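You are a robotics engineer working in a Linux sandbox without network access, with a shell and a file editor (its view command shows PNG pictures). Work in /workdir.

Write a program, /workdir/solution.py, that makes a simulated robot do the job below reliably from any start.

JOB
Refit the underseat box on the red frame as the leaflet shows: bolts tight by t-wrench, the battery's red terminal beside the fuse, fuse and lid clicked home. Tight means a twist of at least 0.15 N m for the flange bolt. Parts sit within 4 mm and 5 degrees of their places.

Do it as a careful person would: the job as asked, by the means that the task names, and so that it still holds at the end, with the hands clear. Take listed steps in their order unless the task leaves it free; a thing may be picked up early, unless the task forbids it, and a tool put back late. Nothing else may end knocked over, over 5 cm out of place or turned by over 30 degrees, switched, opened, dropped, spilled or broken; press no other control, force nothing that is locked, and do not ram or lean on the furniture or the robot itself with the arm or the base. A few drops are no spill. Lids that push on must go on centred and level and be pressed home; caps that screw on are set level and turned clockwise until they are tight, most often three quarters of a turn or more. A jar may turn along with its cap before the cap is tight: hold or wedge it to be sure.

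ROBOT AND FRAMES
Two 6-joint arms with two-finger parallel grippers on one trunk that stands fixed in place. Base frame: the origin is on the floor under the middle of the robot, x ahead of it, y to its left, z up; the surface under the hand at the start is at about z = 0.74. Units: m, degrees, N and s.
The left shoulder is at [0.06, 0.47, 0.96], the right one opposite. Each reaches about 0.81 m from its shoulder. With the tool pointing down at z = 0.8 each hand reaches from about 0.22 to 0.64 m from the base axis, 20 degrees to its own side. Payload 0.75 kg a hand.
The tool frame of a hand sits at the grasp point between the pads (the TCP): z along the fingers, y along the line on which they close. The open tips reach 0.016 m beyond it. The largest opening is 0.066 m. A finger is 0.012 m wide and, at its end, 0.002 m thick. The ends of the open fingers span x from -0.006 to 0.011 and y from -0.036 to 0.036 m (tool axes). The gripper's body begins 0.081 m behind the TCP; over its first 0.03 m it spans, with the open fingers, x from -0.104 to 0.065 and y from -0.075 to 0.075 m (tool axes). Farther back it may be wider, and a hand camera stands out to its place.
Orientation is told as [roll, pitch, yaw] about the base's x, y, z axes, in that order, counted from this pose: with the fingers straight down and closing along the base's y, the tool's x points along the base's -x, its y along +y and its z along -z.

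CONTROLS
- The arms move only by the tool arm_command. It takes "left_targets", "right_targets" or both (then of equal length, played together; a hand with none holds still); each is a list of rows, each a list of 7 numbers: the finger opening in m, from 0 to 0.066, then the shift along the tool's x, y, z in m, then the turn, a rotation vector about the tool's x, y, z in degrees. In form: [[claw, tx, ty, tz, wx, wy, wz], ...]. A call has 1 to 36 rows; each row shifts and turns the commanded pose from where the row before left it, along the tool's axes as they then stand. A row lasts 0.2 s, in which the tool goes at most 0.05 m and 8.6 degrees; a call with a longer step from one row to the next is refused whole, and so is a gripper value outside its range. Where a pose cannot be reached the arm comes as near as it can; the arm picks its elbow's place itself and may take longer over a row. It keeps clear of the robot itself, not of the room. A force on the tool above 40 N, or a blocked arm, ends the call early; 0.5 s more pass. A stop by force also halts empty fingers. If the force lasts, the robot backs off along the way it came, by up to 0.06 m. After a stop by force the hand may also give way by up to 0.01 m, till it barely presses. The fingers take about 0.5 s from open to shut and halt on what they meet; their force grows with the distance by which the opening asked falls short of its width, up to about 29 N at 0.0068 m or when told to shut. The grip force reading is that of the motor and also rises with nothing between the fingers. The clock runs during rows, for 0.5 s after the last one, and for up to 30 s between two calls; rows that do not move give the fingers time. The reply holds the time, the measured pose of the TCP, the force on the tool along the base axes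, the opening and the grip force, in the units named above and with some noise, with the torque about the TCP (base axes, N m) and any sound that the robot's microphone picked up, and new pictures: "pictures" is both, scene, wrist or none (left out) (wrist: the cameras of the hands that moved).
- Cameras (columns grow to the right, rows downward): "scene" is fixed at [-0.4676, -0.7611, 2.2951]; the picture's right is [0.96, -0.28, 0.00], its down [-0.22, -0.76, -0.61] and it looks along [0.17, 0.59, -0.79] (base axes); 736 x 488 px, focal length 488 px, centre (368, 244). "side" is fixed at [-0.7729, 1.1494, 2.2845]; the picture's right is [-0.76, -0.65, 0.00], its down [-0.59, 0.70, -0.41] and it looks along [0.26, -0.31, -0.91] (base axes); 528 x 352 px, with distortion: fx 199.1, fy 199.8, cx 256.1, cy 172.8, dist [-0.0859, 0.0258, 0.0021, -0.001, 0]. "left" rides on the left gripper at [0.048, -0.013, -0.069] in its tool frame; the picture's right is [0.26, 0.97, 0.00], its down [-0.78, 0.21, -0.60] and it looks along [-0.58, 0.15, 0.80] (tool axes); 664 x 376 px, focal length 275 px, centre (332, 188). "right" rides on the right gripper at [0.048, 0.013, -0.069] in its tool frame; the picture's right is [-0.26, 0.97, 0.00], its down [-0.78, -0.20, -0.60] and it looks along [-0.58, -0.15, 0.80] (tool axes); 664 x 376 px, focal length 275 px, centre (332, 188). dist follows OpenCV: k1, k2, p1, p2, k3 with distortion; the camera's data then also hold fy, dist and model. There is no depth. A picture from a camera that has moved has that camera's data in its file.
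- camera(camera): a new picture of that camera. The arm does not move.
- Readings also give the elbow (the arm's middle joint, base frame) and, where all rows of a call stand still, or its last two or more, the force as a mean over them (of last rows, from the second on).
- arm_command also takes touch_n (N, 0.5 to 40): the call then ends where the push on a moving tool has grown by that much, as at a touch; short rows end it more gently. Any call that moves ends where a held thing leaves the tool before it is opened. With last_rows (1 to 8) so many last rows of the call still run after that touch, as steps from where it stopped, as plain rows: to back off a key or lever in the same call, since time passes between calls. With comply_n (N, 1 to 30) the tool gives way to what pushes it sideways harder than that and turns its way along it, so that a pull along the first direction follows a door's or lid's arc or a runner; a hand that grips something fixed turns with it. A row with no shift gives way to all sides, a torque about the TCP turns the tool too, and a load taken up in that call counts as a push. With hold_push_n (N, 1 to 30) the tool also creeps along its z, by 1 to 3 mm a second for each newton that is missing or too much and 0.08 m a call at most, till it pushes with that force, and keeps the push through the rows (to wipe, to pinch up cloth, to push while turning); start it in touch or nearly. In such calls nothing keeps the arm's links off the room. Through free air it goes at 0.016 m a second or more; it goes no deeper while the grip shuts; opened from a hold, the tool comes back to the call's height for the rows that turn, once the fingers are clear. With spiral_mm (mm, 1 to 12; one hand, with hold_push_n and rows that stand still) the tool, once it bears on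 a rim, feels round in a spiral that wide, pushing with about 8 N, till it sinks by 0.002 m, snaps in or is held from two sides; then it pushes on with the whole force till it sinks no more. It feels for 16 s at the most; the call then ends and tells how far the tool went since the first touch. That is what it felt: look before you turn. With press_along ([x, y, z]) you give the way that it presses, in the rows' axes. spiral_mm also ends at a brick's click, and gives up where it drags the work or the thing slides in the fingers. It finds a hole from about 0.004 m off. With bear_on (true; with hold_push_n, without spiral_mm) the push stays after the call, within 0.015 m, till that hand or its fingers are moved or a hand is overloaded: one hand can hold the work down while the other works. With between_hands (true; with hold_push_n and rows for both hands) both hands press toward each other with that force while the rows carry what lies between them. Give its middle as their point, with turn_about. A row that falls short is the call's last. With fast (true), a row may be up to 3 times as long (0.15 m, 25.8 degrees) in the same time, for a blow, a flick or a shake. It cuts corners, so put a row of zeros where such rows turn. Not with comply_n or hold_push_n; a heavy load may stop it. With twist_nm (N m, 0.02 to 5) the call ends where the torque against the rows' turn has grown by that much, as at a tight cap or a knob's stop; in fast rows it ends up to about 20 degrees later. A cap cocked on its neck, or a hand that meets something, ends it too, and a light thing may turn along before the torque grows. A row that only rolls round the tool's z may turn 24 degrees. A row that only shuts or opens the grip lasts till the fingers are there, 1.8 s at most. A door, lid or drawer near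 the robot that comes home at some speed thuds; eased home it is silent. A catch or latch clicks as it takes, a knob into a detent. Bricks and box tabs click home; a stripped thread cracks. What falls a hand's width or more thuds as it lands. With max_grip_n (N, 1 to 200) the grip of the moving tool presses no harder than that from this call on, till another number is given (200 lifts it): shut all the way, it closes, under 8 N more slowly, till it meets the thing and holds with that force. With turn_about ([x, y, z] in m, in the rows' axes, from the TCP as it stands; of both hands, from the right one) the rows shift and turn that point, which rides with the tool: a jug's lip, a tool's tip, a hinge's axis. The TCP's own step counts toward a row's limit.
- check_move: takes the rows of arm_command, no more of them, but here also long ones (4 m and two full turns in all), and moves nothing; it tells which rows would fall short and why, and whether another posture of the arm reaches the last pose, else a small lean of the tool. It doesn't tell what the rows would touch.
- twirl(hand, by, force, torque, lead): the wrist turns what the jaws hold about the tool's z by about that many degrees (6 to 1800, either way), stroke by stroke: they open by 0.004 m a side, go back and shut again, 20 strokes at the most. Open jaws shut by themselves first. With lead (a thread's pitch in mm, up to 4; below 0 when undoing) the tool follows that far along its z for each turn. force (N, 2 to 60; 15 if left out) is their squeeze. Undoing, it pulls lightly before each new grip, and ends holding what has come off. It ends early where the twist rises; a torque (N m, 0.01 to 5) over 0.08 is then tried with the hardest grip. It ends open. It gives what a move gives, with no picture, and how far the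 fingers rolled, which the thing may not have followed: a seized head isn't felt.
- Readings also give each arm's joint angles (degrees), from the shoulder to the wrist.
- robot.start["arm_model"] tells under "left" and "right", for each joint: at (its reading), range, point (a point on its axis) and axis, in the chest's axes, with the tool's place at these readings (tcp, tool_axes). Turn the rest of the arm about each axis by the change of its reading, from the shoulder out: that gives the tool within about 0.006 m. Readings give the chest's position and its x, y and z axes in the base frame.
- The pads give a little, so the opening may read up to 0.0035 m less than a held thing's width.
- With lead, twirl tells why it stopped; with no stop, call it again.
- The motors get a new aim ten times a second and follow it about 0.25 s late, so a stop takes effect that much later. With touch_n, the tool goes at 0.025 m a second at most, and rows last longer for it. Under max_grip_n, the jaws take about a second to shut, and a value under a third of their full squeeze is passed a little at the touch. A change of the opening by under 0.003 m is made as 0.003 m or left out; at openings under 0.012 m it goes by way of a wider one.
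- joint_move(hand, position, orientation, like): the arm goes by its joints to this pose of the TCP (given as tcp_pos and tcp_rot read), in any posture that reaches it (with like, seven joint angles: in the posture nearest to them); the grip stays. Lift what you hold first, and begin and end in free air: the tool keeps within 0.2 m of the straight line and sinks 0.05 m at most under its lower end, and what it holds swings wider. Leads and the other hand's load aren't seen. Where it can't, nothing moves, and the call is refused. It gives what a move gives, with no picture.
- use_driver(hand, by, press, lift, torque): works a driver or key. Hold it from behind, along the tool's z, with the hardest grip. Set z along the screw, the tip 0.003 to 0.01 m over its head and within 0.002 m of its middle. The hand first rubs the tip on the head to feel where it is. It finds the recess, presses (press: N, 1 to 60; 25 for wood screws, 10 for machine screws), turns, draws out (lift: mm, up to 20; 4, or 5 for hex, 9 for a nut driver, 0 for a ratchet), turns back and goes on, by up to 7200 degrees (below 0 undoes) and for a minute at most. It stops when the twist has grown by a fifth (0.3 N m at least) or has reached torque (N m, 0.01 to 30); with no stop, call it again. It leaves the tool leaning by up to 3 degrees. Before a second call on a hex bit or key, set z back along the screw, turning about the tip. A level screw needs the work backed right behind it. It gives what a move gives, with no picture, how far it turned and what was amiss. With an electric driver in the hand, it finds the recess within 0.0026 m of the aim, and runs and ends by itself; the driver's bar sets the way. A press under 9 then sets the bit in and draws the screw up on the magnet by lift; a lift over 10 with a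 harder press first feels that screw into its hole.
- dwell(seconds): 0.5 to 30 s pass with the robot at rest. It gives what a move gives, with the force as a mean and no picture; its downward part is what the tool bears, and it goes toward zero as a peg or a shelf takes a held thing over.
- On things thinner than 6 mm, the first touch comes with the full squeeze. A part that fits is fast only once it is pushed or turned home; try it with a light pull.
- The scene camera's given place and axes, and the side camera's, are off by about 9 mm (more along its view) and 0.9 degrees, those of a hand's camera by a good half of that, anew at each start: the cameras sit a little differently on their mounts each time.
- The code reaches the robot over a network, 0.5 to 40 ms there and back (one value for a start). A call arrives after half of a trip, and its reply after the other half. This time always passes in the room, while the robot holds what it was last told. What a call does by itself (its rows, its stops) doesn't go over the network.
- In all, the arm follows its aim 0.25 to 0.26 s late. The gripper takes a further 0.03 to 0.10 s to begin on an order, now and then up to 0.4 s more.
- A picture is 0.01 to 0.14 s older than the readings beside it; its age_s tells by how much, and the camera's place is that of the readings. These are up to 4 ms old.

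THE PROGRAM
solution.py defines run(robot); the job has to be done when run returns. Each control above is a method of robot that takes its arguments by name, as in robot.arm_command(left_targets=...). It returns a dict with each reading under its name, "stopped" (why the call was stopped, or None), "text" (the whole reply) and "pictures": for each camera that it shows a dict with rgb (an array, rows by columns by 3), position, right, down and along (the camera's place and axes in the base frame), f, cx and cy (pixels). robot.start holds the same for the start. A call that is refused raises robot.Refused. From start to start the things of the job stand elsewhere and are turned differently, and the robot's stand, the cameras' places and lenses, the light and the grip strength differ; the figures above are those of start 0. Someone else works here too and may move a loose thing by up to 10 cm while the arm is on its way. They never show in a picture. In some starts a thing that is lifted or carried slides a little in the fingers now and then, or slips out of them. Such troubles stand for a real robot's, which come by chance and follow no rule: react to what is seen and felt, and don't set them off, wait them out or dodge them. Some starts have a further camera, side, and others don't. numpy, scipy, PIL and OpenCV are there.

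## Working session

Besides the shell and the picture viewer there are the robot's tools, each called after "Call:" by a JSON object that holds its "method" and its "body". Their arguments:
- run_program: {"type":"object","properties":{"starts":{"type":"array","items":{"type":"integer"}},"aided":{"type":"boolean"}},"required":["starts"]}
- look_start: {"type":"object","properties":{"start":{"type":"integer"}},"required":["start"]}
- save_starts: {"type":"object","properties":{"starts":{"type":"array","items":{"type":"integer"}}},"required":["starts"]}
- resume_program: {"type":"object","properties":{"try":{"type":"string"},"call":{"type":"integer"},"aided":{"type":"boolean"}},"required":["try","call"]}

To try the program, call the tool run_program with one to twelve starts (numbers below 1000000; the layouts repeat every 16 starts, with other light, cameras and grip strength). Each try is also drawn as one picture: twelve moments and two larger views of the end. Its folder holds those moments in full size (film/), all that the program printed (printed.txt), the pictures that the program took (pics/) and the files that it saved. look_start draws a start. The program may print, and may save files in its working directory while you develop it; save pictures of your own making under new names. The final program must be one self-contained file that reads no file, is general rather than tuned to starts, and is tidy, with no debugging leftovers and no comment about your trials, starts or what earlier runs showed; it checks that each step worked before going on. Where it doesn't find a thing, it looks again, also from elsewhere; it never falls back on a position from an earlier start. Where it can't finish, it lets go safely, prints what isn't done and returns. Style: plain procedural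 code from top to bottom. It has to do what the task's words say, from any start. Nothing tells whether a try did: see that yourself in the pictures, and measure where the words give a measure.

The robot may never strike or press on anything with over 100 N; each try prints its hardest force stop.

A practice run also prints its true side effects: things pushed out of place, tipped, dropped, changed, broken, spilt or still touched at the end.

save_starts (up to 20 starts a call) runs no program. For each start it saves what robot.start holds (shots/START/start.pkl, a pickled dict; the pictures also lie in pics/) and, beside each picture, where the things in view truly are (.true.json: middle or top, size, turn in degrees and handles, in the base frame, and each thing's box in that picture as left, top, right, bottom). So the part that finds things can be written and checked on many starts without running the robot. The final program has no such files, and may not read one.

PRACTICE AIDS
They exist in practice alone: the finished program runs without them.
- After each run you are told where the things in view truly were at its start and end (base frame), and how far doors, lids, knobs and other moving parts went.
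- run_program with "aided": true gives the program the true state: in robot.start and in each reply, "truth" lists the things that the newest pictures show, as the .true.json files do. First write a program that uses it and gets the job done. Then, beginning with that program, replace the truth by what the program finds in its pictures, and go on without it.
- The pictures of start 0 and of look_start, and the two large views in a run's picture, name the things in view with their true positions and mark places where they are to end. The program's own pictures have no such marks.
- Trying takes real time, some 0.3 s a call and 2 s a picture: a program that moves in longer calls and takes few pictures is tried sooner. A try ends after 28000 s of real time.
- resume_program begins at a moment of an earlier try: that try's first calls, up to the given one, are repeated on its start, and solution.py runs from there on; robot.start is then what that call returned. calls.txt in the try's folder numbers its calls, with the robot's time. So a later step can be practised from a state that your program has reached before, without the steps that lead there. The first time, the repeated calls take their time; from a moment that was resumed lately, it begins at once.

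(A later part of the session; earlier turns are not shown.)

```bash
cd /workdir; cat src/p3*.py src/p4*.py
```

```text
# ------------------------------------------------------------ keeping clear

def block(T, xs, ys, zs):
    """The six faces of a block that spans these ranges (mm) in the frame T."""
    normals = np.r_[T[:3, :3].T, -T[:3, :3].T]
    reach = np.array([xs[1], ys[1], zs[1], -xs[0], -ys[0], -zs[0]]) * MM
    return np.c_[normals, reach + normals @ T[:3, 3]]


def lattice(xs, ys, zs, spacing=20):
    """Points that fill a block with these ranges (mm)."""
    rows = [np.linspace(a, b, int(np.ceil((b - a) / spacing)) + 1) for a, b in (xs, ys, zs)]
    return np.array(list(product(*rows))) * MM


def finger_outline(depths):
    """Points round one finger at these depths behind its tip (mm); y counts from its pad."""
    points = []
    for d in depths:
        back = np.interp(d, [0, 16, 66, 76, 97], [-2, -7, -29, -29, -22])
        front = np.interp(d, [0, 16, 46, 64, 97], [7.5, 11, 18, 28, 22])
        thick = np.interp(d, [0, 16, 56, 97], [2, 8.5, 25, 26])
        points += product((back, (back + front) / 2, front), (0, thick), [16 - d])
    return np.array(points) * MM


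FINGER = finger_outline([0, 4, 8, 13, 19, 26, 35, 45, 56, 66, 80, 95])
GRIPPER = np.r_[lattice((-32, 25), (-75, 75), (-100, -81)), lattice((-104, -80), (-25, 25), (-130, -98)),
                lattice((-70, -50), (-25, 25), (-135, -108)), lattice((43, 65), (-25, 25), (-88, -68))]


def links(h, q):
    """Balls that cover the arm from the shoulder to the back of the gripper."""
    _, points, T = chain(h, q + ARM[h]['offsets'])
    stations = points[1], points[2], points[3], at(T, -0.115 * Z)
    return at(ARM[h]['base'], np.concatenate([np.linspace(a, b, n + 1)[1:]
                                              for a, b, n in zip(stations, stations[1:], (6, 10, 3))]))


def hand_points(gap):
    finger = FINGER + Y * gap / 2
    return np.r_[finger, finger * [1, -1, 1], GRIPPER]


def distances(points, skip=()):
    """How far each point is from the nearest thing."""
    result = np.full(len(points), 1.0) if 'table' in skip else points[:, 2] - NOW['table']
    faces = [b for name, blocks in WORLD.items() if name not in skip for b in blocks]
    if faces:
        faces = np.transpose(faces, (1, 0, 2))
        heights = faces[..., :3] @ points.T - faces[..., 3:]
        result = np.minimum(result, heights.max(0).min(0))
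    return result


def clearance(h, q, gap=None, skip=(), tips=0.0):
    """The room that arm, hand and load have at q; the fingertips may come closer by `tips`."""
    T, balls = tool_at(h, q), links(h, q)
    local = np.r_[hand_points(ARM[h]['gap'] if gap is None else gap),
                  ARM[h]['held'][:0 if 'load' in skip else None]]
    points = np.r_[at(T, local), balls]
    allowance = np.r_[tips * np.clip((local[:, 2] + 0.05) / 0.04, 0, 1), np.full(len(balls), -0.037)]
    room = np.min(distances(points, skip) + allowance)
    if 'other arm' not in skip:
        g = OTHER[h]
        others = np.r_[links(g, ARM[g]['q'])[6:], at(goal(g), hand_points(ARM[g]['gap'])[::5])]
        if np.linalg.norm(others - T[:3, 3], axis=1).min() < 0.4:
            gaps = np.linalg.norm(points[::3, None] - others, axis=2) + np.minimum(allowance[::3, None], 0)
            room = min(room, gaps[:, :13].min() - 0.045, gaps[:, 13:].min() - 0.02)
    return room


def least_room(h, qs, gap=None, skip=(), tips=0.0):
    return -1 if qs is None else min(clearance(h, q, gap, skip, tips) for q in qs)


def parked(h):
    return np.array([-5 * SIDE[h], -35, 115, 0, 85, 0.0])


def route(h, q1, gap=None, margin=0.015):
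    """A way for the joints to q1 that keeps clear of everything, or None."""
    q0 = ARM[h]['q']
    gap = max(ARM[h]['gap'], gap or 0)
    nodes = [q0, q1, parked(h)]
    for q in (q0, q1):
        T = tool_at(h, q)
        for rise, back in product((0, 0.04, 0.1, 0.18), (0, 0.05, 0.12)):
            nodes.append(solve(h, up(rise) @ T @ up(-back), q) if rise or back else None)
        nodes += [np.r_[q[0], parked(h)[1:3], q[3:]], np.r_[q[0], parked(h)[1:5], q[5]]]
    nodes += list((q0 + q1) / 2 + RANDOM.normal(0, 1, (30, 6)) * [15, 15, 15, 25, 25, 25] - [0, 15, 0, 0, 0, 0])
    nodes = np.array([q for q in nodes if q is not None and np.all((q > LOWEST) & (q < HIGHEST))])
    cost = np.linalg.norm((nodes[:, None] - nodes) * [1, 1, 1, 0.4, 0.4, 0.2], axis=2) + 10
    rooms, checked = {}, {}
    while True:
        length, before = dijkstra(sparse.csr_matrix(cost), indices=1, return_predecessors=True)
        if np.isinf(length[0]):
            return None
        i, way = 0, []
        while i != 1:
            j = before[i]
            for k in {i, j} - set(rooms):
                rooms[k] = clearance(h, nodes[k], gap)
            if j > 1 and rooms[j] < margin:
                cost[j], cost[:, j] = 0, 0
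                break
            if (i, j) not in checked:
                need = min(margin, rooms[i] - MM, rooms[j] - MM)
                checked[i, j] = all(clearance(h, q, gap) > need for q in arc(h, nodes[i], nodes[j], 0.02, 7))
            if not checked[i, j]:
                cost[i, j] = cost[j, i] = 0
                break
            way += arc(h, nodes[i], nodes[j]) + [nodes[j]] * int(j != 1)
            i = j
        else:
            return way


def travel(h, q, gap=None):
    way = route(h, q, gap)
    if way is None:
        raise Failed('there is no free way for the %s arm' % h)
    if not follow(h, way, gap):
        raise Failed('the %s arm was stopped on its way' % h)
    learn(h)


def park(h):
    if np.abs(ARM[h]['q'] - parked(h)).max() > 2:
        travel(h, parked(h))


# ------------------------------------------------------------------ seeing

FOCAL, WIDTH, HEIGHT = 275.4, 664, 376
LENS = np.array([[FOCAL, 0, 331.5], [0, FOCAL, 187.5], [0, 0, 1]])


def project(camera, points):
    p = (np.asarray(points) - camera[:3, 3]) @ camera[:3, :3] @ LENS.T
    return p[..., :2] / np.maximum(p[..., 2:], 0.005)


def rays(camera, pixels):
    return unit(np.c_[pixels, np.ones(len(pixels))] @ np.linalg.inv(LENS).T @ camera[:3, :3].T)


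def on_plane(camera, pixels, z):
    d = rays(camera, pixels)
    return camera[:3, 3] + d * ((z - camera[2, 3]) / np.minimum(d[:, 2:], -0.05))


def free_pixels(h, gap, grow=1.5):
    """The part of a hand's picture that its own fingers leave free."""
    mask = np.ones((HEIGHT, WIDTH), np.uint8)
    for side, depths in product((1, -1), ([0, 16, 46], [46, 56, 66, 75])):
        finger = (finger_outline(depths) + Y * gap / 2) * [1, side, 1]
        grown = (finger[:, None] + lattice(*[(-grow, grow)] * 3)).reshape(-1, 3)
        pixels = np.clip(project(ARM[h]['mount'], grown), -3000, 3000).astype(np.int32)
        cv2.fillConvexPoly(mask, cv2.convexHull(pixels), 0)
    mask[:3] = mask[-3:] = mask[:, :3] = mask[:, -3:] = 0
    return mask


def place_view(view):
    h = view['hand']
    view['tool'] = tool_at(h, view['q'])
    view['camera'] = view['tool'] @ ARM[h]['mount']
    view['free'] = free_pixels(h, view['gap'])
    return view


def snap(h):
    picture = call('camera', camera=h)['pictures'][h]
    return place_view(dict(hand=h, rgb=picture['rgb'], q=joints(h), gap=opening(h)))


def hidden(eye, points, solids):
    """Which points lie behind one of these convex solids."""
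    result = np.zeros(len(points), bool)
    way = unit(eye - points)
    far = np.linalg.norm(eye - points, axis=1)
    for faces in solids:
        rate = way @ faces[:, :3].T
        depth = faces[:, 3] - 0.15 * MM - points @ faces[:, :3].T
        t = depth / np.where(np.abs(rate) < 1e-9, 1e-9, rate)
        enter = np.where(rate < 0, t, 0).max(1)
        leave = np.minimum(np.where(rate >= 0, t, 9).min(1), far)
        result |= np.maximum(enter, 0) < leave
    return result


def look_pose(h, target, distance, tilt, azimuth, spin=0, row=130):
    """The tool's pose that shows a target between the open fingers, the camera leaning by `tilt`."""
    mount = ARM[h]['mount']
    sight = rays(mount, [[332 + 8 * SIDE[h], row]])[0]
    R = pointing(azimuth, tilt, spin) @ rot(unit(np.cross(sight, Z)), slant(sight))
    return pose(R, target - R @ (mount[:3, 3] + sight * distance))


def look(h, target, distance=0.15, count=1, tilts=(0, 15, 30, 45), skip=()):
    """Pictures of a place from as many different sides as asked for and as can be reached."""
    target = np.asarray(target, float)
    radial = bearing(target - SHOULDER[h])
    solids = [b for name, blocks in WORLD.items() if name not in skip for b in blocks]
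    options = []
    for far, tilt, turn, spin in product((1, 1.25, 1.6, 2.1), tilts, range(-180, 180, 30), (0, -50, 50, 180)):
        T = look_pose(h, target, distance * far, tilt, radial + turn, spin - turn * (spin == 180) + 0)
        q = solve(h, T, parked(h), 8)
        if q is not None and abs(q[3]) < 120:
            options.append((far, q, at(T, ARM[h]['mount'][:3, 3])))
    views, eyes = [], []
    while len(views) < count and options:
        def cost(option):
            far, q, eye = option
            alike = sum(max(0, 0.55 - np.linalg.norm(unit(eye - target) - unit(e - target))) for e in eyes)
            return far + 4 * alike + 0.002 * np.abs(q - ARM[h]['q']).sum() + 0.004 * slant(eye - target)
        options.sort(key=cost)
        while options:
            _, q, eye = options.pop(0)
            if clearance(h, q, 0.066) > 0.015 and not hidden(eye, target[None], solids)[0]:
                way = route(h, q, 0.066)
                if way is not None and follow(h, way, 0.066):
                    learn(h)
                    views.append(snap(h))
                    eyes.append(eye)
                    break
    return views


# Things are known by their edges. A shape is made of prisms and of flat markings, all in mm.

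def ring(radius, corners=20, x=0, y=0):
    a = np.arange(corners) * 2 * np.pi / corners
    return np.c_[x + radius * np.cos(a), y + radius * np.sin(a)]


def rectangle(xs, ys):
    return np.array([(xs[0], ys[0]), (xs[1], ys[0]), (xs[1], ys[1]), (xs[0], ys[1])], float)


def prism(outline, z0, z1, smooth=False):
    """The edges and faces of an upright prism whose outline runs anticlockwise."""
    a = np.c_[outline, np.zeros(len(outline))]
    b = np.roll(a, -1, 0)
    normals = unit(np.cross(b - a, Z))
    edges = []
    for i, n in enumerate(normals):
        edges += [(a[i] + Z * z1, b[i] + Z * z1, n, Z, True), (a[i] + Z * z0, b[i] + Z * z0, n, -Z, True),
                  (a[i] + Z * z0, a[i] + Z * z1, n, normals[i - 1], not smooth)]
    faces = np.r_[np.c_[normals, np.sum(normals * a, 1) * MM], [[0, 0, 1, z1 * MM], [0, 0, -1, -z0 * MM]]]
    return edges, [faces]


def rod(a, b, radius):
    """A round bar from a to b."""
    way = np.subtract(b, a)
    R = rz(bearing(way)) @ ry(slant(way))
    edges, (faces,) = prism(ring(radius, 24), 0, np.linalg.norm(way), True)
    normals = faces[:, :3] @ R.T
    return ([(R @ p + a, R @ q + a, R @ n1, R @ n2, crease) for p, q, n1, n2, crease in edges],
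            [np.c_[normals, faces[:, 3] + normals @ a * MM]])


def marking(outline, z, closed=True):
    a = np.c_[outline, np.full(len(outline), z)]
    return [(p, q, Z, Z, True) for p, q in zip(a, np.roll(a, -1, 0) if closed else a[1:])], []


def shape(spacing, *parts):
    """Sample the edges of some parts about every `spacing` mm."""
    rows = []
    for a, b, n1, n2, crease in (edge for edges, _ in parts for edge in edges):
        length = np.linalg.norm(b - a)
        n = max(1, round(length / spacing))
        rows += [((a + (b - a) * (i + 0.5) / n) * MM, unit(b - a), n1, n2, crease, length / n) for i in range(n)]
    names = 'points', 'along', 'face1', 'face2', 'crease', 'length'
    return dict(zip(names, map(np.array, zip(*rows))), solids=[s for _, solids in parts for s in solids])


def gradients(view, blur):
    """The structure tensor of a picture, spread over `blur` pixels."""
    if ('tensor', 0) not in view:
        image = cv2.GaussianBlur(np.log(view['rgb'].astype(np.float32) + 25), (0, 0), 0.6)
        gx, gy = (cv2.Scharr(image, -1, *order) / 32 for order in ((1, 0), (0, 1)))
        view['tensor', 0] = np.dstack([(gx * gx).mean(2), (gx * gy).mean(2), (gy * gy).mean(2)])
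    if ('tensor', blur) not in view:
        size = np.sqrt(view['tensor', 0][..., :1] + view['tensor', 0][..., 2:]) + 0.02
        view['tensor', blur] = cv2.GaussianBlur(view['tensor', 0] * (0.05 / size) ** 1.5, (0, 0), blur)
    return view['tensor', blur]


def seen_edges(view, model, T, solids=()):
    """The edge samples that a view shows of a shape at T: points, normals in the picture, weights."""
    camera = view['camera']
    eye = at(inv(T), camera[:3, 3])
    front1, front2 = (np.sum((eye - model['points']) * model[f], 1) > 0 for f in ('face1', 'face2'))
    k = np.flatnonzero(np.where(model['crease'], front1 | front2, front1 ^ front2))
    k = k[~hidden(eye, model['points'][k], model['solids'])]
    points = at(T, model['points'][k])
    pixels = project(camera, points)
    along = project(camera, points + model['along'][k] @ T[:3, :3].T * 0.1 * MM) - pixels + 1e-9
    u, v = np.clip(pixels, 0, [WIDTH - 1, HEIGHT - 1]).astype(int).T
    shown = (view['free'][v, u] > 0) & ~hidden(camera[:3, 3], points, solids)
    weight = model['length'][k] * np.minimum(np.linalg.norm(along, axis=1) * 10, 2.5)
    return points[shown], unit(along[shown] @ [[0, 1], [-1, 0]]), weight[shown]


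def edge_scores(views, model, T, changes, blur=0, solids=()):
    """How well the pictures' edges bear out a shape at T after each of some changes (mm, degrees)."""
    turns = Rotation.from_rotvec(np.radians(changes[:, 3:])).as_matrix()
    total, weights = np.zeros(len(changes)), 1e-9
    for view in views:
        points, n, weight = seen_edges(view, model, T, solids)
        if len(points):
            moved = (points - T[:3, 3]) @ turns.transpose(0, 2, 1) + T[:3, 3] + changes[:, None, :3] * MM
            pixels = project(view['camera'], moved).astype(np.float32)
            J = cv2.remap(gradients(view, blur), pixels, None, cv2.INTER_LINEAR)
            across = J[..., 0] * n[:, 0] ** 2 + 2 * J[..., 1] * n[:, 0] * n[:, 1] + J[..., 2] * n[:, 1] ** 2
            a, b = (np.sqrt(np.maximum(x, 0)) for x in (across, J[..., 0] + J[..., 2] - across))
            total += (a / (a + 0.05) - b / (b + 0.05)) @ weight
            weights += weight.sum()
    return total / weights, weights


def refine(views, model, T, spread, blurs=(2, 2, 1, 1, 0, 0, 0, 0), solids=(), pull=0.002):
    """The pose near T that fits the pictures best, and its score; `spread` is its doubt (mm, degrees)."""
    spread = np.array(spread, float)
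    root, moved = np.diag(spread), np.zeros(6)
    for blur in blurs:
        changes = RANDOM.normal(0, 1, (300, 6)) @ root
        changes[0] = 0
        scores = edge_scores(views, model, T, changes, blur, solids)[0]
        scores -= pull * np.sum(((moved + changes) / np.maximum(spread, 1e-9)) ** 2, 1)
        best = changes[np.argsort(-scores)[:20]]
        step = best[:10].mean(0)
        moved += step
        T = pose(rot(step[3:], 1) @ T[:3, :3], T[:3, 3] + step[:3] * MM)
        root = np.linalg.qr(np.r_[(best - step) / np.sqrt(14), 0.3 * root], mode='r')
    return T, edge_scores(views, model, T, np.zeros((1, 6)), 0, solids)[0][0]
```

```bash
cd /workdir; cat src/p5*.py src/p6*.py
```

```text
# -------------------------------------------------- the things, in millimetres

def mirrored(half):
    """The outline of a thing whose half at positive y is given from its low x to its high x."""
    return np.array([(x, -y) for x, y in half] + list(half)[::-1], float)


def both(part):
    return [part(1), part(-1)]


HOLES = np.array([(-181.7, -50), (-181.7, 50), (181.7, -85), (181.7, 85)])
PLATES = ((-199, -165), (-79, 79)), ((165, 199), (-114, 114))
PLATE_TOP, BOX_RISE, COLLAR_TOP = 118.8, 14, 110
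FRAME = shape(8, *[prism(rectangle(*plate), 112, PLATE_TOP) for plate in PLATES],
              *both(lambda s: rod((-175, 78 * s, 100), (-10, 110 * s, 100), 9)),
              *both(lambda s: rod((-10, 110 * s, 100), (128, 123 * s, 100), 9)),
              *both(lambda s: rod((186, 119 * s, 10), (186, 119 * s, 100), 9)),
              *both(lambda s: rod((-188, 78 * s, 10), (-188, 78 * s, 100), 9)),
              *[marking(ring(3, 12, *hole), PLATE_TOP) for hole in HOLES])

RIM = mirrored([(-163.5, 52), (-159.4, 69.5), (-136, 78.4), (0.6, 101.6), (143, 115.6), (158, 109), (164.5, 93)])
SOCKET = np.array([-70.8, -51.9, 73.6])
BOX = shape(5, marking(RIM, 109.4), marking(rectangle((-58, -53.5), (-86, 86)), 99.5),
            marking(rectangle((-161.5, -152.6), (-45, 45)), 99.5),
            marking([(-166, 65), (-196.5, 65), (-196.5, -65), (-166, -65)], 109.4, False),
            marking([(166, 100), (196.5, 100), (196.5, -100), (166, -100)], 109.4, False),
            marking(rectangle((-11.2, 11.2), (-14.3, 14.3)) + SOCKET[:2], SOCKET[2]),
            marking(rectangle((-8.6, 8.6), (-11.6, 11.6)) + SOCKET[:2], SOCKET[2]),
            *[marking(ring(r, 16, *hole), COLLAR_TOP) for hole in HOLES for r in (3.7, 8.9)])
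BATTERY = shape(4, prism(rectangle((-19, 19), (-56, 56)), 0, 85),
                marking(rectangle((-17, 7), (-55, -32.5)), 86.7), marking(rectangle((-17, 7), (32.5, 55)), 86.7))
LID_EDGE = mirrored([(-53.2, 52), (-48.5, 65), (-33.3, 71.8), (53, 86.2)])
LID = shape(4, marking(LID_EDGE, 3), marking(rectangle((-42.7, 4), (-35.5, 35.5)), 3.3),
            marking([(-30.5, -35.5), (-30.5, 35.5)], 3.3, False), prism(rectangle((16, 26), (-25.5, 25.5)), 3, 15))
FUSE = shape(1.5, prism(rectangle((-7, 7), (-10, 10)), 0, 22), prism(rectangle((-7.8, 7.8), (-10.6, 10.6)), 22, 34))
BOLT = shape(1.5, prism(ring(5.77, 6), 1.3, 9), prism(ring(7, 24), 0, 1.3, True), prism(ring(2.5, 16), -10, 0, True))
BOLT_END = shape(1.5, prism(ring(7, 24), 0, 1.3, True), prism(ring(2.5, 16), -10, 0, True))
WRENCH = shape(4, prism(ring(8.2, 24), 0, 29, True), prism(ring(4.5, 24), 29, 155, True),
               rod((-90, 0, 159.5), (90, 0, 159.5), 4.5))


def frame_blocks(T):
    tubes = [block(T @ pose(rz(turn * s), [0, 0.111 * s, 0]), xs, (-10, 10), (90, 110))
             for s in (1, -1) for turn, xs in ((11, (-200, 0)), (4.5, (0, 195)))]
    legs = [block(T @ shift(np.array([x, y * s, 0]) * MM), (-9, 9), (-9, 9), (0, 110))
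            for s in (1, -1) for x, y in ((186, 119), (-188, 78))]
    plates = [block(T, *plate, (90, PLATE_TOP)) for plate in PLATES]
    return tubes + legs + plates + [block(T, (-205, 205), (-135, 135), (0, 10))]


def box_blocks(T):
    walls = []
    for a, b in zip(RIM, np.roll(RIM, -1, 0)):
        wall = T @ pose(rz(bearing(b - a)) @ rot(X, 4.5), np.r_[a, 109.4] * MM)
        walls.append(block(wall, (0, np.linalg.norm(b - a)), (0, 4), (-109.7, 0)))
    return walls + [block(T, (-197, -163), (-65, 65), (104, 110)), block(T, (164, 197), (-100, 100), (104, 110)),
                    block(T, (-58, -53.5), (-88, 88), (0, 99.5)), block(T, (-162, -152.6), (-45, 45), (90, 99.5)),
                    block(T, (-82, -58), (-66.2, -37.6), (0, SOCKET[2])), block(T, (-155, 155), (-70, 70), (0, 4.4))]


def battery_blocks(T):
    return [block(T, (-19.5, 19.5), (-56.5, 56.5), (0, 85))] + both(
        lambda s: block(T @ shift(Y * 0.044 * s), (-11, 1), (-6, 6), (0, 94)))


def lid_blocks(T):
    return [block(T, (-53, 53), (-86, 86), (0, 3)), block(T, (16, 26), (-26, 26), (0, 19))]


def fuse_blocks(T):
    return [block(T, (-7.8, 7.8), (-10.6, 10.6), (0, 34))]


def bolt_blocks(T):
    return [block(T, (-7, 7), (-7, 7), (0, 9)), block(T, (-2.5, 2.5), (-2.5, 2.5), (-10, 0))]


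# ------------------------------------------------ ways to hold and to move them

def tool_on(R, point, pad=PAD):
    """The pose of a tool that is turned by R and has its pads at a point."""
    return pose(R, point - R @ pad)


def facing(direction, closing):
    """The turn of a tool that points along a direction and closes along another."""
    z = unit(direction)
    y = unit(closing - z * (z @ closing))
    return np.c_[np.cross(y, z), y, z]


def grips(point, closing, leans, width, gap, dislike=0.0, direction=-Z, seats=True):
    """Grips on a point of a thing (mm), leaning about the line on which the fingers close. The fingers
    read `width` on it and open by `gap` to take it; `seats` tells if it can be fitted in such a grip."""
    return [dict(tool=tool_on(facing(rot(closing, -lean) @ direction, s * closing), np.array(point) * MM),
                 width=width * MM, gap=gap * MM, dislike=dislike + 0.4 * (min(abs(lean), 60) / 45) ** 2, seats=seats)
            for lean in leans for s in (1, -1)]


def wall_grips(x, side):
    outward = rz(5.6 * side) @ rot(X, -4.5 * side) @ Y * side
    downward = rz(5.6 * side) @ rot(X, -4.5 * side) @ -Z
    rim = np.array([x, side * (99.6 + 0.098 * x), 109.4])
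    return grips(rim + 24 * downward, outward, (-30, -20, -10, 0, 10, 20, 30), 3.5, 30, abs(x - 10) / 40, downward)


BOLT_RESTS = [ry(106) @ rz(30), ry(100), ry(65), ry(65) @ rz(30), ry(180)]
LEANS = list(product([0], (0, -8, 8, -15, 15)))
SKEWS = list(product((0, -15, 15, -30, 30), (0, -12, 12)))
KIND = dict(
    box=dict(model=BOX, blocks=box_blocks, mass=0.5, centre=(0, 0, 50), rests=[np.eye(3)], rise=0.04,
             doubt=[1, 1, 1, 4, 1, 1], skews=[(0, 0)],
             grips=[g for x in (-5, 20, 45) for side in (1, -1) for g in wall_grips(x, side)]),
    battery=dict(model=BATTERY, blocks=battery_blocks, mass=0.45, centre=(0, 0, 42), rests=[np.eye(3)], rise=0.04,
                 doubt=[2, 1, 2, 2, 3, 2], skews=LEANS,
                 grips=grips((0, 0, 70), X, (-42, -35, -25, -12, 0, 12, 25, 35, 42), 38.5, 60)),
    lid=dict(model=LID, blocks=lid_blocks, mass=0.05, centre=(5, 0, 3), rests=[np.eye(3)], rise=0.04,
             doubt=[2, 1, 2, 2, 3, 2], skews=LEANS,
             grips=grips((21, 0, 11), X, (-42, -35, -25, -12, 0, 12, 25, 35, 42), 9, 26)),
    fuse=dict(model=FUSE, blocks=fuse_blocks, mass=0.01, centre=(0, 0, 17), rests=[ry(87), np.eye(3)], rise=0.035,
              doubt=[1, 0.5, 1, 1, 4, 3], skews=SKEWS,
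              grips=grips((0, 0, 28), Y, (-30, -20, -10, 0, 10, 20, 30), 20.5, 34)
              + grips((0, 0, 27), Y, (-43, 43), 20.5, 34, seats=False)
              + grips((0, 0, 24), Y, (-115, -90, -65, 65, 90, 115), 20.5, 34, seats=False)
              + grips((0, 0, 24), X, (-115, -90, -65, -43, 43, 65, 90, 115), 15, 28, 0.3, seats=False)
              + grips((0, 0, 17), Z, (-25, 0, 25), 33.5, 48, 1.5, X, False)
              + grips((0, 0, 17), Z, (-25, 0, 25), 33.5, 48, 1.5, -X, False)),
    bolt=dict(model=BOLT, blocks=bolt_blocks, mass=0.01, centre=(0, 0, 3), rests=[ry(106)], rise=0.035,
              doubt=[0.7, 0.4, 0.7, 2, 4, 3], skews=SKEWS, held=BOLT_END,
              grips=grips((0, 0, 3.5), Y, (22, 35, 48, 55, 60, 63), 12.6, 24)[1::2]
              + grips((0, 0, 3.5), Y, (35, 50, 63, 80, 93, 106, 120, 137, 150), 12.6, 24, seats=False)
              + grips((0, 0, 3.5), Y, (65, 80, 93, 106, 120, 137, 150), 12.6, 19, 1, seats=False)
              + grips((0, 0, -7), Y, (80, 106, 128, 148), 4.3, 12, 1.5, seats=False)
              + grips((0, 0, -0.5), Z, (-20, 0, 20), 18.5, 28, 2, X, False)))


def kind(name):
    return KIND[name.split()[0]]


def outline(name):
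    points = kind(name)['model']['points']
    return points[::len(points) // 150 + 1]


def resting(model, R, place):
    """The pose of a shape that is turned by R and lies on the surface at `place`."""
    points = model['points'] @ R.T
    return pose(R, place - [*(points[:, :2].min(0) + points[:, :2].max(0)) / 2, min(points[:, 2].min(), 0)])


def effort(h, name, poses, grip, gap):
    """How awkward it is to lead a thing through some poses in a grip; infinite where it can't be done."""
    tools = [P @ grip['tool'] for P in poses]
    q = solve(h, tools[0], parked(h)) if abs(tools[0][2, 1]) < 0.3 and tools[0][2, 2] < -0.4 else None
    rest = None if q is None else trace(h, q, tools[1:])
    if rest is None:
        return np.inf
    room = least_room(h, [q] + rest, gap, (name, 'other arm', 'load'), 0.002)
    qs = np.array([q] + rest)
    stretch, straight_wrist = max(0, 40 - qs[:, 2].min()) / 15, max(0, 25 - np.abs(qs[:, 4]).min()) / 8
    crowded = max(0, 0.006 - room) / 0.002
    return grip['dislike'] + stretch ** 2 + straight_wrist ** 2 + crowded ** 2 if room > 0.0005 else np.inf


def lifts(P, height):
    return [up(z) @ P for z in np.linspace(0.003, height, int(height / 0.04) + 2)]


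def rest_places(name, near):
    """Poses in which a thing can be put down on the way: on the table and clear of the rest."""
    spots = NOW['spots'][distances(NOW['spots'], (name, 'table')) > 0.025]
    reach = np.array([np.linalg.norm(spots - SHOULDER[h], axis=1) for h in HANDS])
    room = np.minimum(distances(spots + 0.05 * Z, (name, 'table')), 0.09)
    wishes = [reach.max(0), np.linalg.norm(spots - near, axis=1), *np.abs(reach - 0.55)]
    places = []
    for R, yaw in product(kind(name)['rests'], range(0, 360, 20)):
        P = resting(kind(name)['model'], rz(yaw) @ R, np.zeros(3))
        points = at(P, outline(name))
        chosen = []
        for wish in wishes:
            order = np.argsort(wish - 3 * room + 0.2 * wishes[0])[:150]
            spot = next((s for s in spots[order] if distances(points + s, (name, 'table')).min() > 0.008), None)
            if spot is not None and all(np.linalg.norm(spot - other) > 0.05 for other in chosen):
                chosen.append(spot)
        places += [shift(spot) @ P for spot in chosen]
    return places


def efforts(h, name, grip, endings, places):
    """The effort of fitting a thing by each of the endings in a grip, and of having it at each place."""
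    return np.array([effort(h, name, way, grip, grip['width'] + 0.005) if grip['seats'] else np.inf for way in endings]
                    + [effort(h, name, lifts(P, kind(name)['rise']), grip, grip['gap']) for P in places])


def plan(name, P, endings, chance=0.0):
    """How to take a thing at P so that it gets to its place with the least effort, directly or by way of
    places where it is taken anew. Gives the hand, the grip, the tool's pose, those places and what is
    left to do from each. With no endings the thing only has to be put aside."""
    keys = [(h, grip) for h in HANDS for grip in kind(name)['grips']]
    places, n = rest_places(name, P[:3, 3]), len(endings)
    table = np.array([efforts(h, name, grip, endings, places) for h, grip in keys])
    left = np.r_[np.zeros(n), np.full(len(places), np.inf if n else 0)]
    for _ in range(3 if n else 0):
        left[n:] = (table[:, n:] + (table + left).min(1, keepdims=True)).min(0) + 3
    if name.startswith('bolt'):
        P = pose(rz(bearing(P[:3, 2])) @ ry(slant(P[:3, 2])), P[:3, 3])
    spins = range(0, 360, 20) if name.startswith('bolt') and P[2, 2] < -0.9 else [0]
    options = []
    for (k, (h, grip)), spin, (yaw, lean) in product(enumerate(keys), spins, kind(name)['skews']):
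        skew = abs(yaw) / 8 + abs(lean) / 5
        bound = (table[k] + left)[n if skew else 0:].min(initial=np.inf) + skew + RANDOM.uniform(0, chance)
        S = P @ pose(rz(spin))
        T = S @ grip['tool']
        S = about(at(T, PAD), rz(yaw) @ rot(np.cross(Z, T[:3, 1]), lean)) @ S
        options.append((bound, h, dict(grip, seats=grip['seats'] and not skew), S))
    best = (np.inf,)
    for bound, h, grip, S in sorted(options, key=lambda option: option[0]):
        if bound + grip['dislike'] < best[0]:
            total = bound + effort(h, name, lifts(S, kind(name)['rise']), grip, grip['gap'])
            best = min(best, (total, h, grip, S @ grip['tool']), key=lambda b: b[0])
    if np.isinf(best[0]):
        raise Failed('no hand can bring the %s to its place' % name)
    return (*best[1:], places, left)
```

```bash
cd /workdir; cat src/p8*.py; cat dev/mk.sh dev/dbg.py dev/c1.py dev/w0.py dev/w1.py dev/e22.py
```

```text
# ------------------------------------------------------ taking and putting

def put(name, P):
    """Note where a thing is."""
    PLACE[name] = P
    WORLD[name] = kind(name)['blocks'](P)


def lowest(h, T, gap, name, most=0.003):
    """The tool's pose T, raised just enough for the fingers to stay off what is around."""
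    poses = [up(z) @ T for z in np.arange(0, most + 1e-6, 0.0005)]
    return max(poses, key=lambda U: min(distances(at(U, hand_points(gap)), (name,)).min(), 0.0005))


def pinch(h, T, gap):
    """Lower the tool to T with the fingers open by `gap`, shut them and give their opening."""
    line(h, up(0.008) @ T, gap, step=0.008)
    learn(h)
    settle(h, up(0.008) @ T, tolerance=0.0007, tries=4)
    line(h, T, step=0.003)
    settle(h, T, tolerance=0.001, tries=2)
    return grip(h, 0)


def carry(h, name, I):
    """Note that a hand holds a thing, whose pose in the tool frame is I."""
    K = kind(name)
    hold(h, at(I, outline(name)), K['mass'], at(I, np.array(K['centre']) * MM), I[:3, 3])
    ARM[h].update(thing=name, inside=I)
    WORLD.pop(name, None)


def check_hold(h, how):
    """Make sure that a hand still holds its thing, and see how it sits between the fingers."""
    name = ARM[h]['thing']
    if abs(opening(h) - how['width']) > 0.0015 + 0.2 * how['width'] or opening(h) < 0.001:
        raise Failed('the %s is not in the hand' % name)
    if how['seats']:
        view = snap(h)
        view['camera'] = ARM[h]['mount']
        model = kind(name).get('held', kind(name)['model'])
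        I, score = refine([view], model, ARM[h]['inside'], kind(name)['doubt'])
        print('   hold', name, desc(inv(ARM[h]['inside']) @ I), score)
        if score > 0.15:
            carry(h, name, I)


def take(h, name, how, T):
    """Pick a thing up from where it is known to be, with the tool at T."""
    K, P = kind(name), PLACE[name]
    q = solve(h, up(K['rise']) @ T, solve(h, T, parked(h)), 1.5)
    travel(h, q, next((gap for gap in (0.066, 0.045) if clearance(h, q, gap) > 0.006), how['gap']))
    seen, score = refine([snap(h)], K['model'], P, [1.2, 1.2, 0.3, 0.3, 0.3, K['doubt'][5]], pull=0.005)
    print('   pre', name, desc(seen @ inv(P) @ shift(P[:3, 3]) @ shift(-P[:3, 3])), (seen - P)[:3, 3] * 1000, score)
    if score < 0.12:
        raise Failed('the %s is not where it was' % name)
    T = seen @ inv(P) @ T
    put(name, seen)
    pinch(h, lowest(h, T, how['gap'], name), how['gap'])
    carry(h, name, shift((inv(here(h)) @ T)[:3, 3] * [1, 0, 1]) @ inv(how['tool']))
    line(h, up(K['rise']) @ T, step=0.008)
    check_hold(h, how)


def let_go(h, gap, rise):
    """Open the fingers and raise the hand."""
    hold(h)
    ARM[h]['thing'] = None
    follow(h, [joints(h)], gap)
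    line(h, up(rise) @ goal(h), step=0.008)


def put_down(h, how, P):
    name, rise = ARM[h]['thing'], kind(ARM[h]['thing'])['rise']
    T = lowest(h, P @ inv(ARM[h]['inside']), how['gap'], name)
    PLACE[name] = P
    travel(h, solve(h, up(rise) @ T, solve(h, T, parked(h)), 1.5))
    line(h, T, step=0.005)
    let_go(h, how['gap'], rise)
    put(name, P)


def fetch(name, endings):
    """Get a thing into a hand, in a grip in which it can be fitted; gives the hand, the grip and the ending."""
    for leg in range(5):
        locate(name)
        h, how, T, places, left = plan(name, PLACE[name], endings)
        park(OTHER[h])
        take(h, name, how, T)
        costs = efforts(h, name, dict(how, tool=inv(ARM[h]['inside'])), endings, places) + left
        if np.isinf(costs.min()):
            costs = efforts(h, name, how, endings, places) + left
        if costs.argmin() < len(endings):
            return h, how, endings[costs.argmin()]
        put_down(h, how, places[costs.argmin() - len(endings)])
    raise Failed('the %s could not be brought into a good grip' % name)


def enter(h, P, mouth, entry, play, lever):
    """Lower the held thing toward P until it is `entry` inside an opening whose mouth is `mouth` above P.
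    Where it lands on the rim, try again beside that place."""
    I = ARM[h]['inside']
    ahead = unit((P @ inv(I))[:3, 0] * [1, 1, 0])
    beside = np.cross(Z, ahead)
    for a, b in [(0, 0), (1, 0), (-1, 0), (0, 1), (0, -1), (1, 1), (-1, -1), (1, -1), (-1, 1), (2, 0), (-2, 0)]:
        T = shift((a * ahead + b * beside) * play) @ P @ inv(I)
        line(h, up(mouth + 0.004) @ T, step=0.008)
        learn(h)
        settle(h, up(mouth + 0.003) @ T, I[:3, 3], 0.3 * play + 0.0001, lever, 6)
        line(h, up(mouth - entry) @ T, step=0.003)
        print('   enter', a, b, desc(inv(P) @ here(h) @ I))
        if (here(h) @ I)[2, 3] < P[2, 3] + mouth - entry / 2:
            return shift((here(h) - T)[:3, 3] * [1, 1, 0]) @ T
    raise Failed('the %s does not go in' % ARM[h]['thing'])
#!/bin/bash
# usage: mk.sh [dev modules...]  -> solution.py = src/p*.py + dev modules
cd /workdir; f=""; for a in "$@"; do f="$f dev/$a.py"; done; cat src/p*.py $f > solution.py; python -c "import ast;ast.parse(open('solution.py').read())"
import pickle,time,traceback
np.set_printoptions(suppress=True,linewidth=200,precision=3)
LOG=[];PICS=[];SEEN=set()
_call,_snap=call,snap
def call(control,**kw):
    r=_call(control,**kw)
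    if 'truth' in r: NOW['truth']=r['truth']
    for l in r['text'].split('\n'):
        k=l.split(':')[0]
        if not any(s in k for s in('_tcp','_force','_torque','_gap','_joint','_elbow','chest','allow a turn','mean force','age_s','camera','picture','taken','stops so far')) and k!='t' and l.strip(): print('   [%d %s] %s'%(len(LOG)+1,control,l[:300]))
    LOG.append((control,kw,{k:v for k,v in r.items() if k not in('pictures',)}))
    return r
def snap(h):
    v=_snap(h);v['call']=len(LOG);v['truth']=NOW.get('truth');v['t']=NOW['read']['t'];v['other']=joints(OTHER[h]);PICS.append(v);return v
def dump():
    pickle.dump(dict(log=LOG,pics=[{k:x for k,x in v.items() if isinstance(k,str) and k!='free'} for v in PICS],arm=ARM,world=WORLD,now={k:v for k,v in NOW.items() if k!='robot'}),open('log.pkl','wb'))
def desc(T): return '%s tilt %.1f az %.1f yaw %.1f'%((T[:3,3]*1000).round(1),slant(T[:3,2]),bearing(T[:3,2]),bearing(T[:3,0]))
def show(tag,h):
    r=NOW['read'];print('[%d]'%len(LOG),tag,'t',r['t'],'pad',(at(here(h),PAD)*1000).round(1),'miss',((at(here(h),PAD)-at(goal(h),PAD))*1000).round(1),'dq',(joints(h)-ARM[h]['q']).round(1),'F',r[h+'_wrist_force'],'M',r[h+'_ft_torque'],'gap',r[h+'_finger_gap'],r[h+'_finger_force'])
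def tell(*names):
    for t in NOW.get('truth') or []:
        if any(n in t['name'] for n in names): print('   truth',t['name'],t['centre'],t['yaw'],t['tilt'],{k:v for k,v in t.items() if k not in('name','centre','yaw','tilt','size','box','foot_top_z')})
_settle=settle
def settle(h,T,point=PAD,*a,**k):
    n=len(LOG);r=_settle(h,T,point,*a,**k)
    print('   settle',r,len(LOG)-n,((at(here(h),point)-at(T,point))*1000).round(1),rvec((here(h)@inv(T))[:3,:3]).round(1));return r
CAL0={'left': [[[0.9999943636691281, -2.0338773502605604e-06, 0.0033574731329892886, -0.003693138008813282], [-2.0186292014430084e-06, 0.9999992715647055, 0.0012070070353430776, -0.00081097867687141], [-0.003357473142191629, -0.001207007009745371, 0.9999936352338338, 0.0001311308975937564], [0.0, 0.0, 0.0, 1.0]], [0.009377562655685205, -0.22942476725354088, 0.023165195957371012, -1.1417151811031452, -0.6606617414953423, -0.7450148819300392], [[0.25588899602231063, -0.774700370591897, -0.5782388412407722, 0.04571000190414391], [0.966694181234524, 0.2020830063405818, 0.1570503693585764, -0.01796082074180329], [-0.004814735922853892, -0.5991675845313474, 0.8006091580570781, -0.06873155877107152], [0.0, 0.0, 0.0, 1.0]]], 'right': [[[0.9999993744848844, 2.2480466228275324e-06, 0.0011184921931581798, -0.0015264205069410938], [8.788118003148053e-07, 0.9999960923215105, -0.002795593127887514, 0.0020141169837981088], [-0.001118494107073986, 0.0027955923621458935, 0.9999954668068637, 0.0007216153676465886], [0.0, 0.0, 0.0, 1.0]], [-1.093090390037809, -0.17736440953963323, 0.06587688583546414, 2.2762113440533307, 0.840269941433388, 0.20913971875781032], [[-0.257008678370147, -0.7696150600176691, -0.5844991006292736, 0.04062178490813924], [0.9664090175361876, -0.204430440571883, -0.1557620165262574, 0.008386367999507968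], [0.00038738504181698273, -0.604897391597604, 0.7963033313827362, -0.0672490237945147], [0.0, 0.0, 0.0, 1.0]]]}
FRAME0=pose(rz(-90),[0.4938,0.0475,0.74])
def world0():
    for h in HANDS: ARM[h]['base'],ARM[h]['offsets'],ARM[h]['mount']=[np.array(a) for a in CAL0[h]]
    F=FRAME0;I=np.eye(4)
    WORLD['frame']=[block(F,(-200,-160),(-78,78),(0,124)),block(F,(160,200),(-112,112),(0,124)),block(F,(-205,205),(-135,135),(0,12))]+[block(F@shift([0,s*0.1,0])@pose(rz(s*a)),xs,sorted((-4*s,22*s)),(0,124)) for s in(1,-1) for a,xs in((5.6,(0,170)),(9.6,(-170,0)))]+[block(F,(-58,-53),(-90,90),(0,114))]
    WORLD['rack']=[block(I,(357,417),(286,496),(740,748)),block(I,(373,401),(303,445),(740,761.5))]
    WORLD['stand']=[block(I,(366,426),(503,571),(740,750)),block(I,(378,414),(519,555),(740,797))]
    WORLD['wrench']=[block(I,(391,401),(532,542),(790,913)),block(I,(306,486),(532,542),(903,913))]
    WORLD['battery']=[block(pose(rz(-114),[0.5455,0.349,0.74]),(-20,20),(-57,57),(0,94))]
    WORLD['lid']=[block(pose(rz(169),[0.598,0.503,0.74]),(-53,53),(-87,87),(0,4)),block(pose(rz(169),[0.598,0.503,0.74]),(15,25),(-26,26),(0,19))]
    WORLD['fuse']=[block(shift([0.308,0.22,0.74]),(-20,20),(-20,20),(0,17))]
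    WORLD['room']=[block(pose(rz(2)@ry(-54),[0.693,0.382,0.74]),(0,330),(-212,212),(-200,3)),block(I,(-600,510),(-1000,-620),(0,2000)),block(I,(-150,60),(-100,100),(0,1500))]
    NOW['spots']=np.array([(x,y,0.74) for x in np.arange(0.288,0.75,0.015) for y in np.arange(-0.55,0.59,0.02)])
def world1(B=pose(rz(-90),[0.4947,0.0475,0.754])):
    world0();WORLD['frame']=frame_blocks(FRAME0);WORLD['box']=box_blocks(B)
    WORLD['battery']=battery_blocks(pose(rz(-114.5),[0.5451,0.349,0.74]));WORLD['lid']=lid_blocks(pose(rz(169.4),[0.5983,0.5021,0.74]))
    WORLD['wrench']=[block(pose(rz(-107),[0.396,0.537,0.748]),(-90,90),(-5,5),(155,165)),WORLD['wrench'][0]]
def locate(name):
    P=PLACE[name];K=kind(name)
    if name=='fuse' and not NOW.get('first'):
        NOW['first']=1;V=look('left',[0.307,0.22,0.748],0.12,2)[:0];t=[t for t in NOW['truth'] if 'fuse' in t['name']][0];print(t)
        c=np.array(t['centre'])-[0,0.003,0];V+=look('left',c,0.12,2,skip=(name,))
        fits=[refine(V,FUSE,pose(R,c-R[:,2]*0.017),[2,2,0.5,1,1,4]) for R in(rz(t['yaw']+a)@ry(87) for a in(0,180))]
        print([(desc(T),s) for T,s in fits]);P=max(fits,key=lambda f:f[1])[0]
    else:
        V=look('left',at(P,np.array(K['centre'])*MM),0.13 if name=='fuse' else 0.2,2,skip=(name,));P,s=refine(V,K['model'],P,[2,2,0.5,1,1,4]);print(name,desc(P),s)
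    put(name,P);tell(name)
def run(robot):
    begin(robot);BX=pose(rz(-90.2),[0.4956,0.0463,0.7538]);world1(BX)
    try:
        h='left';ARM[h]['gap']=0.044;put('battery',BX@shift([-0.1119,0,0.0044]));del WORLD['fuse'];PLACE['fuse']=None
        for i,(x,y,z) in enumerate([(0.4438,0.4712,0.747),(0.389,0.481,0.755),(0.364,0.321,0.755)]): put('bolt %d'%i,shift([x,y,z]))
        ends=[lifts(BX@pose(rz(a),SOCKET*MM-0.014*Z),0.06) for a in(0,180)]
        h,how,way=fetch('fuse',ends);P=up(-0.003)@way[0];I=ARM[h]['inside']
        def st(tag,n='fuse'):
            show(tag,h);print('    thing',desc(inv(P)@here(h)@I));snap(h);snap('right');tell(n)
        travel(h,solve(h,way[-1]@inv(I),solve(h,P@inv(I),parked(h))));check_hold(h,how);I=ARM[h]['inside']
        look('right',P[:3,3]+0.03*Z,0.17,1,tilts=(30,45),skip=('box',))
        T=enter(h,P,0.014,0.006,0.0016,0.015);st('entered')
        for d in(0,4,8,12,16):
            line(h,up(-d*MM)@T,step=0.003);st('d %d'%d)
    finally: dump()
```

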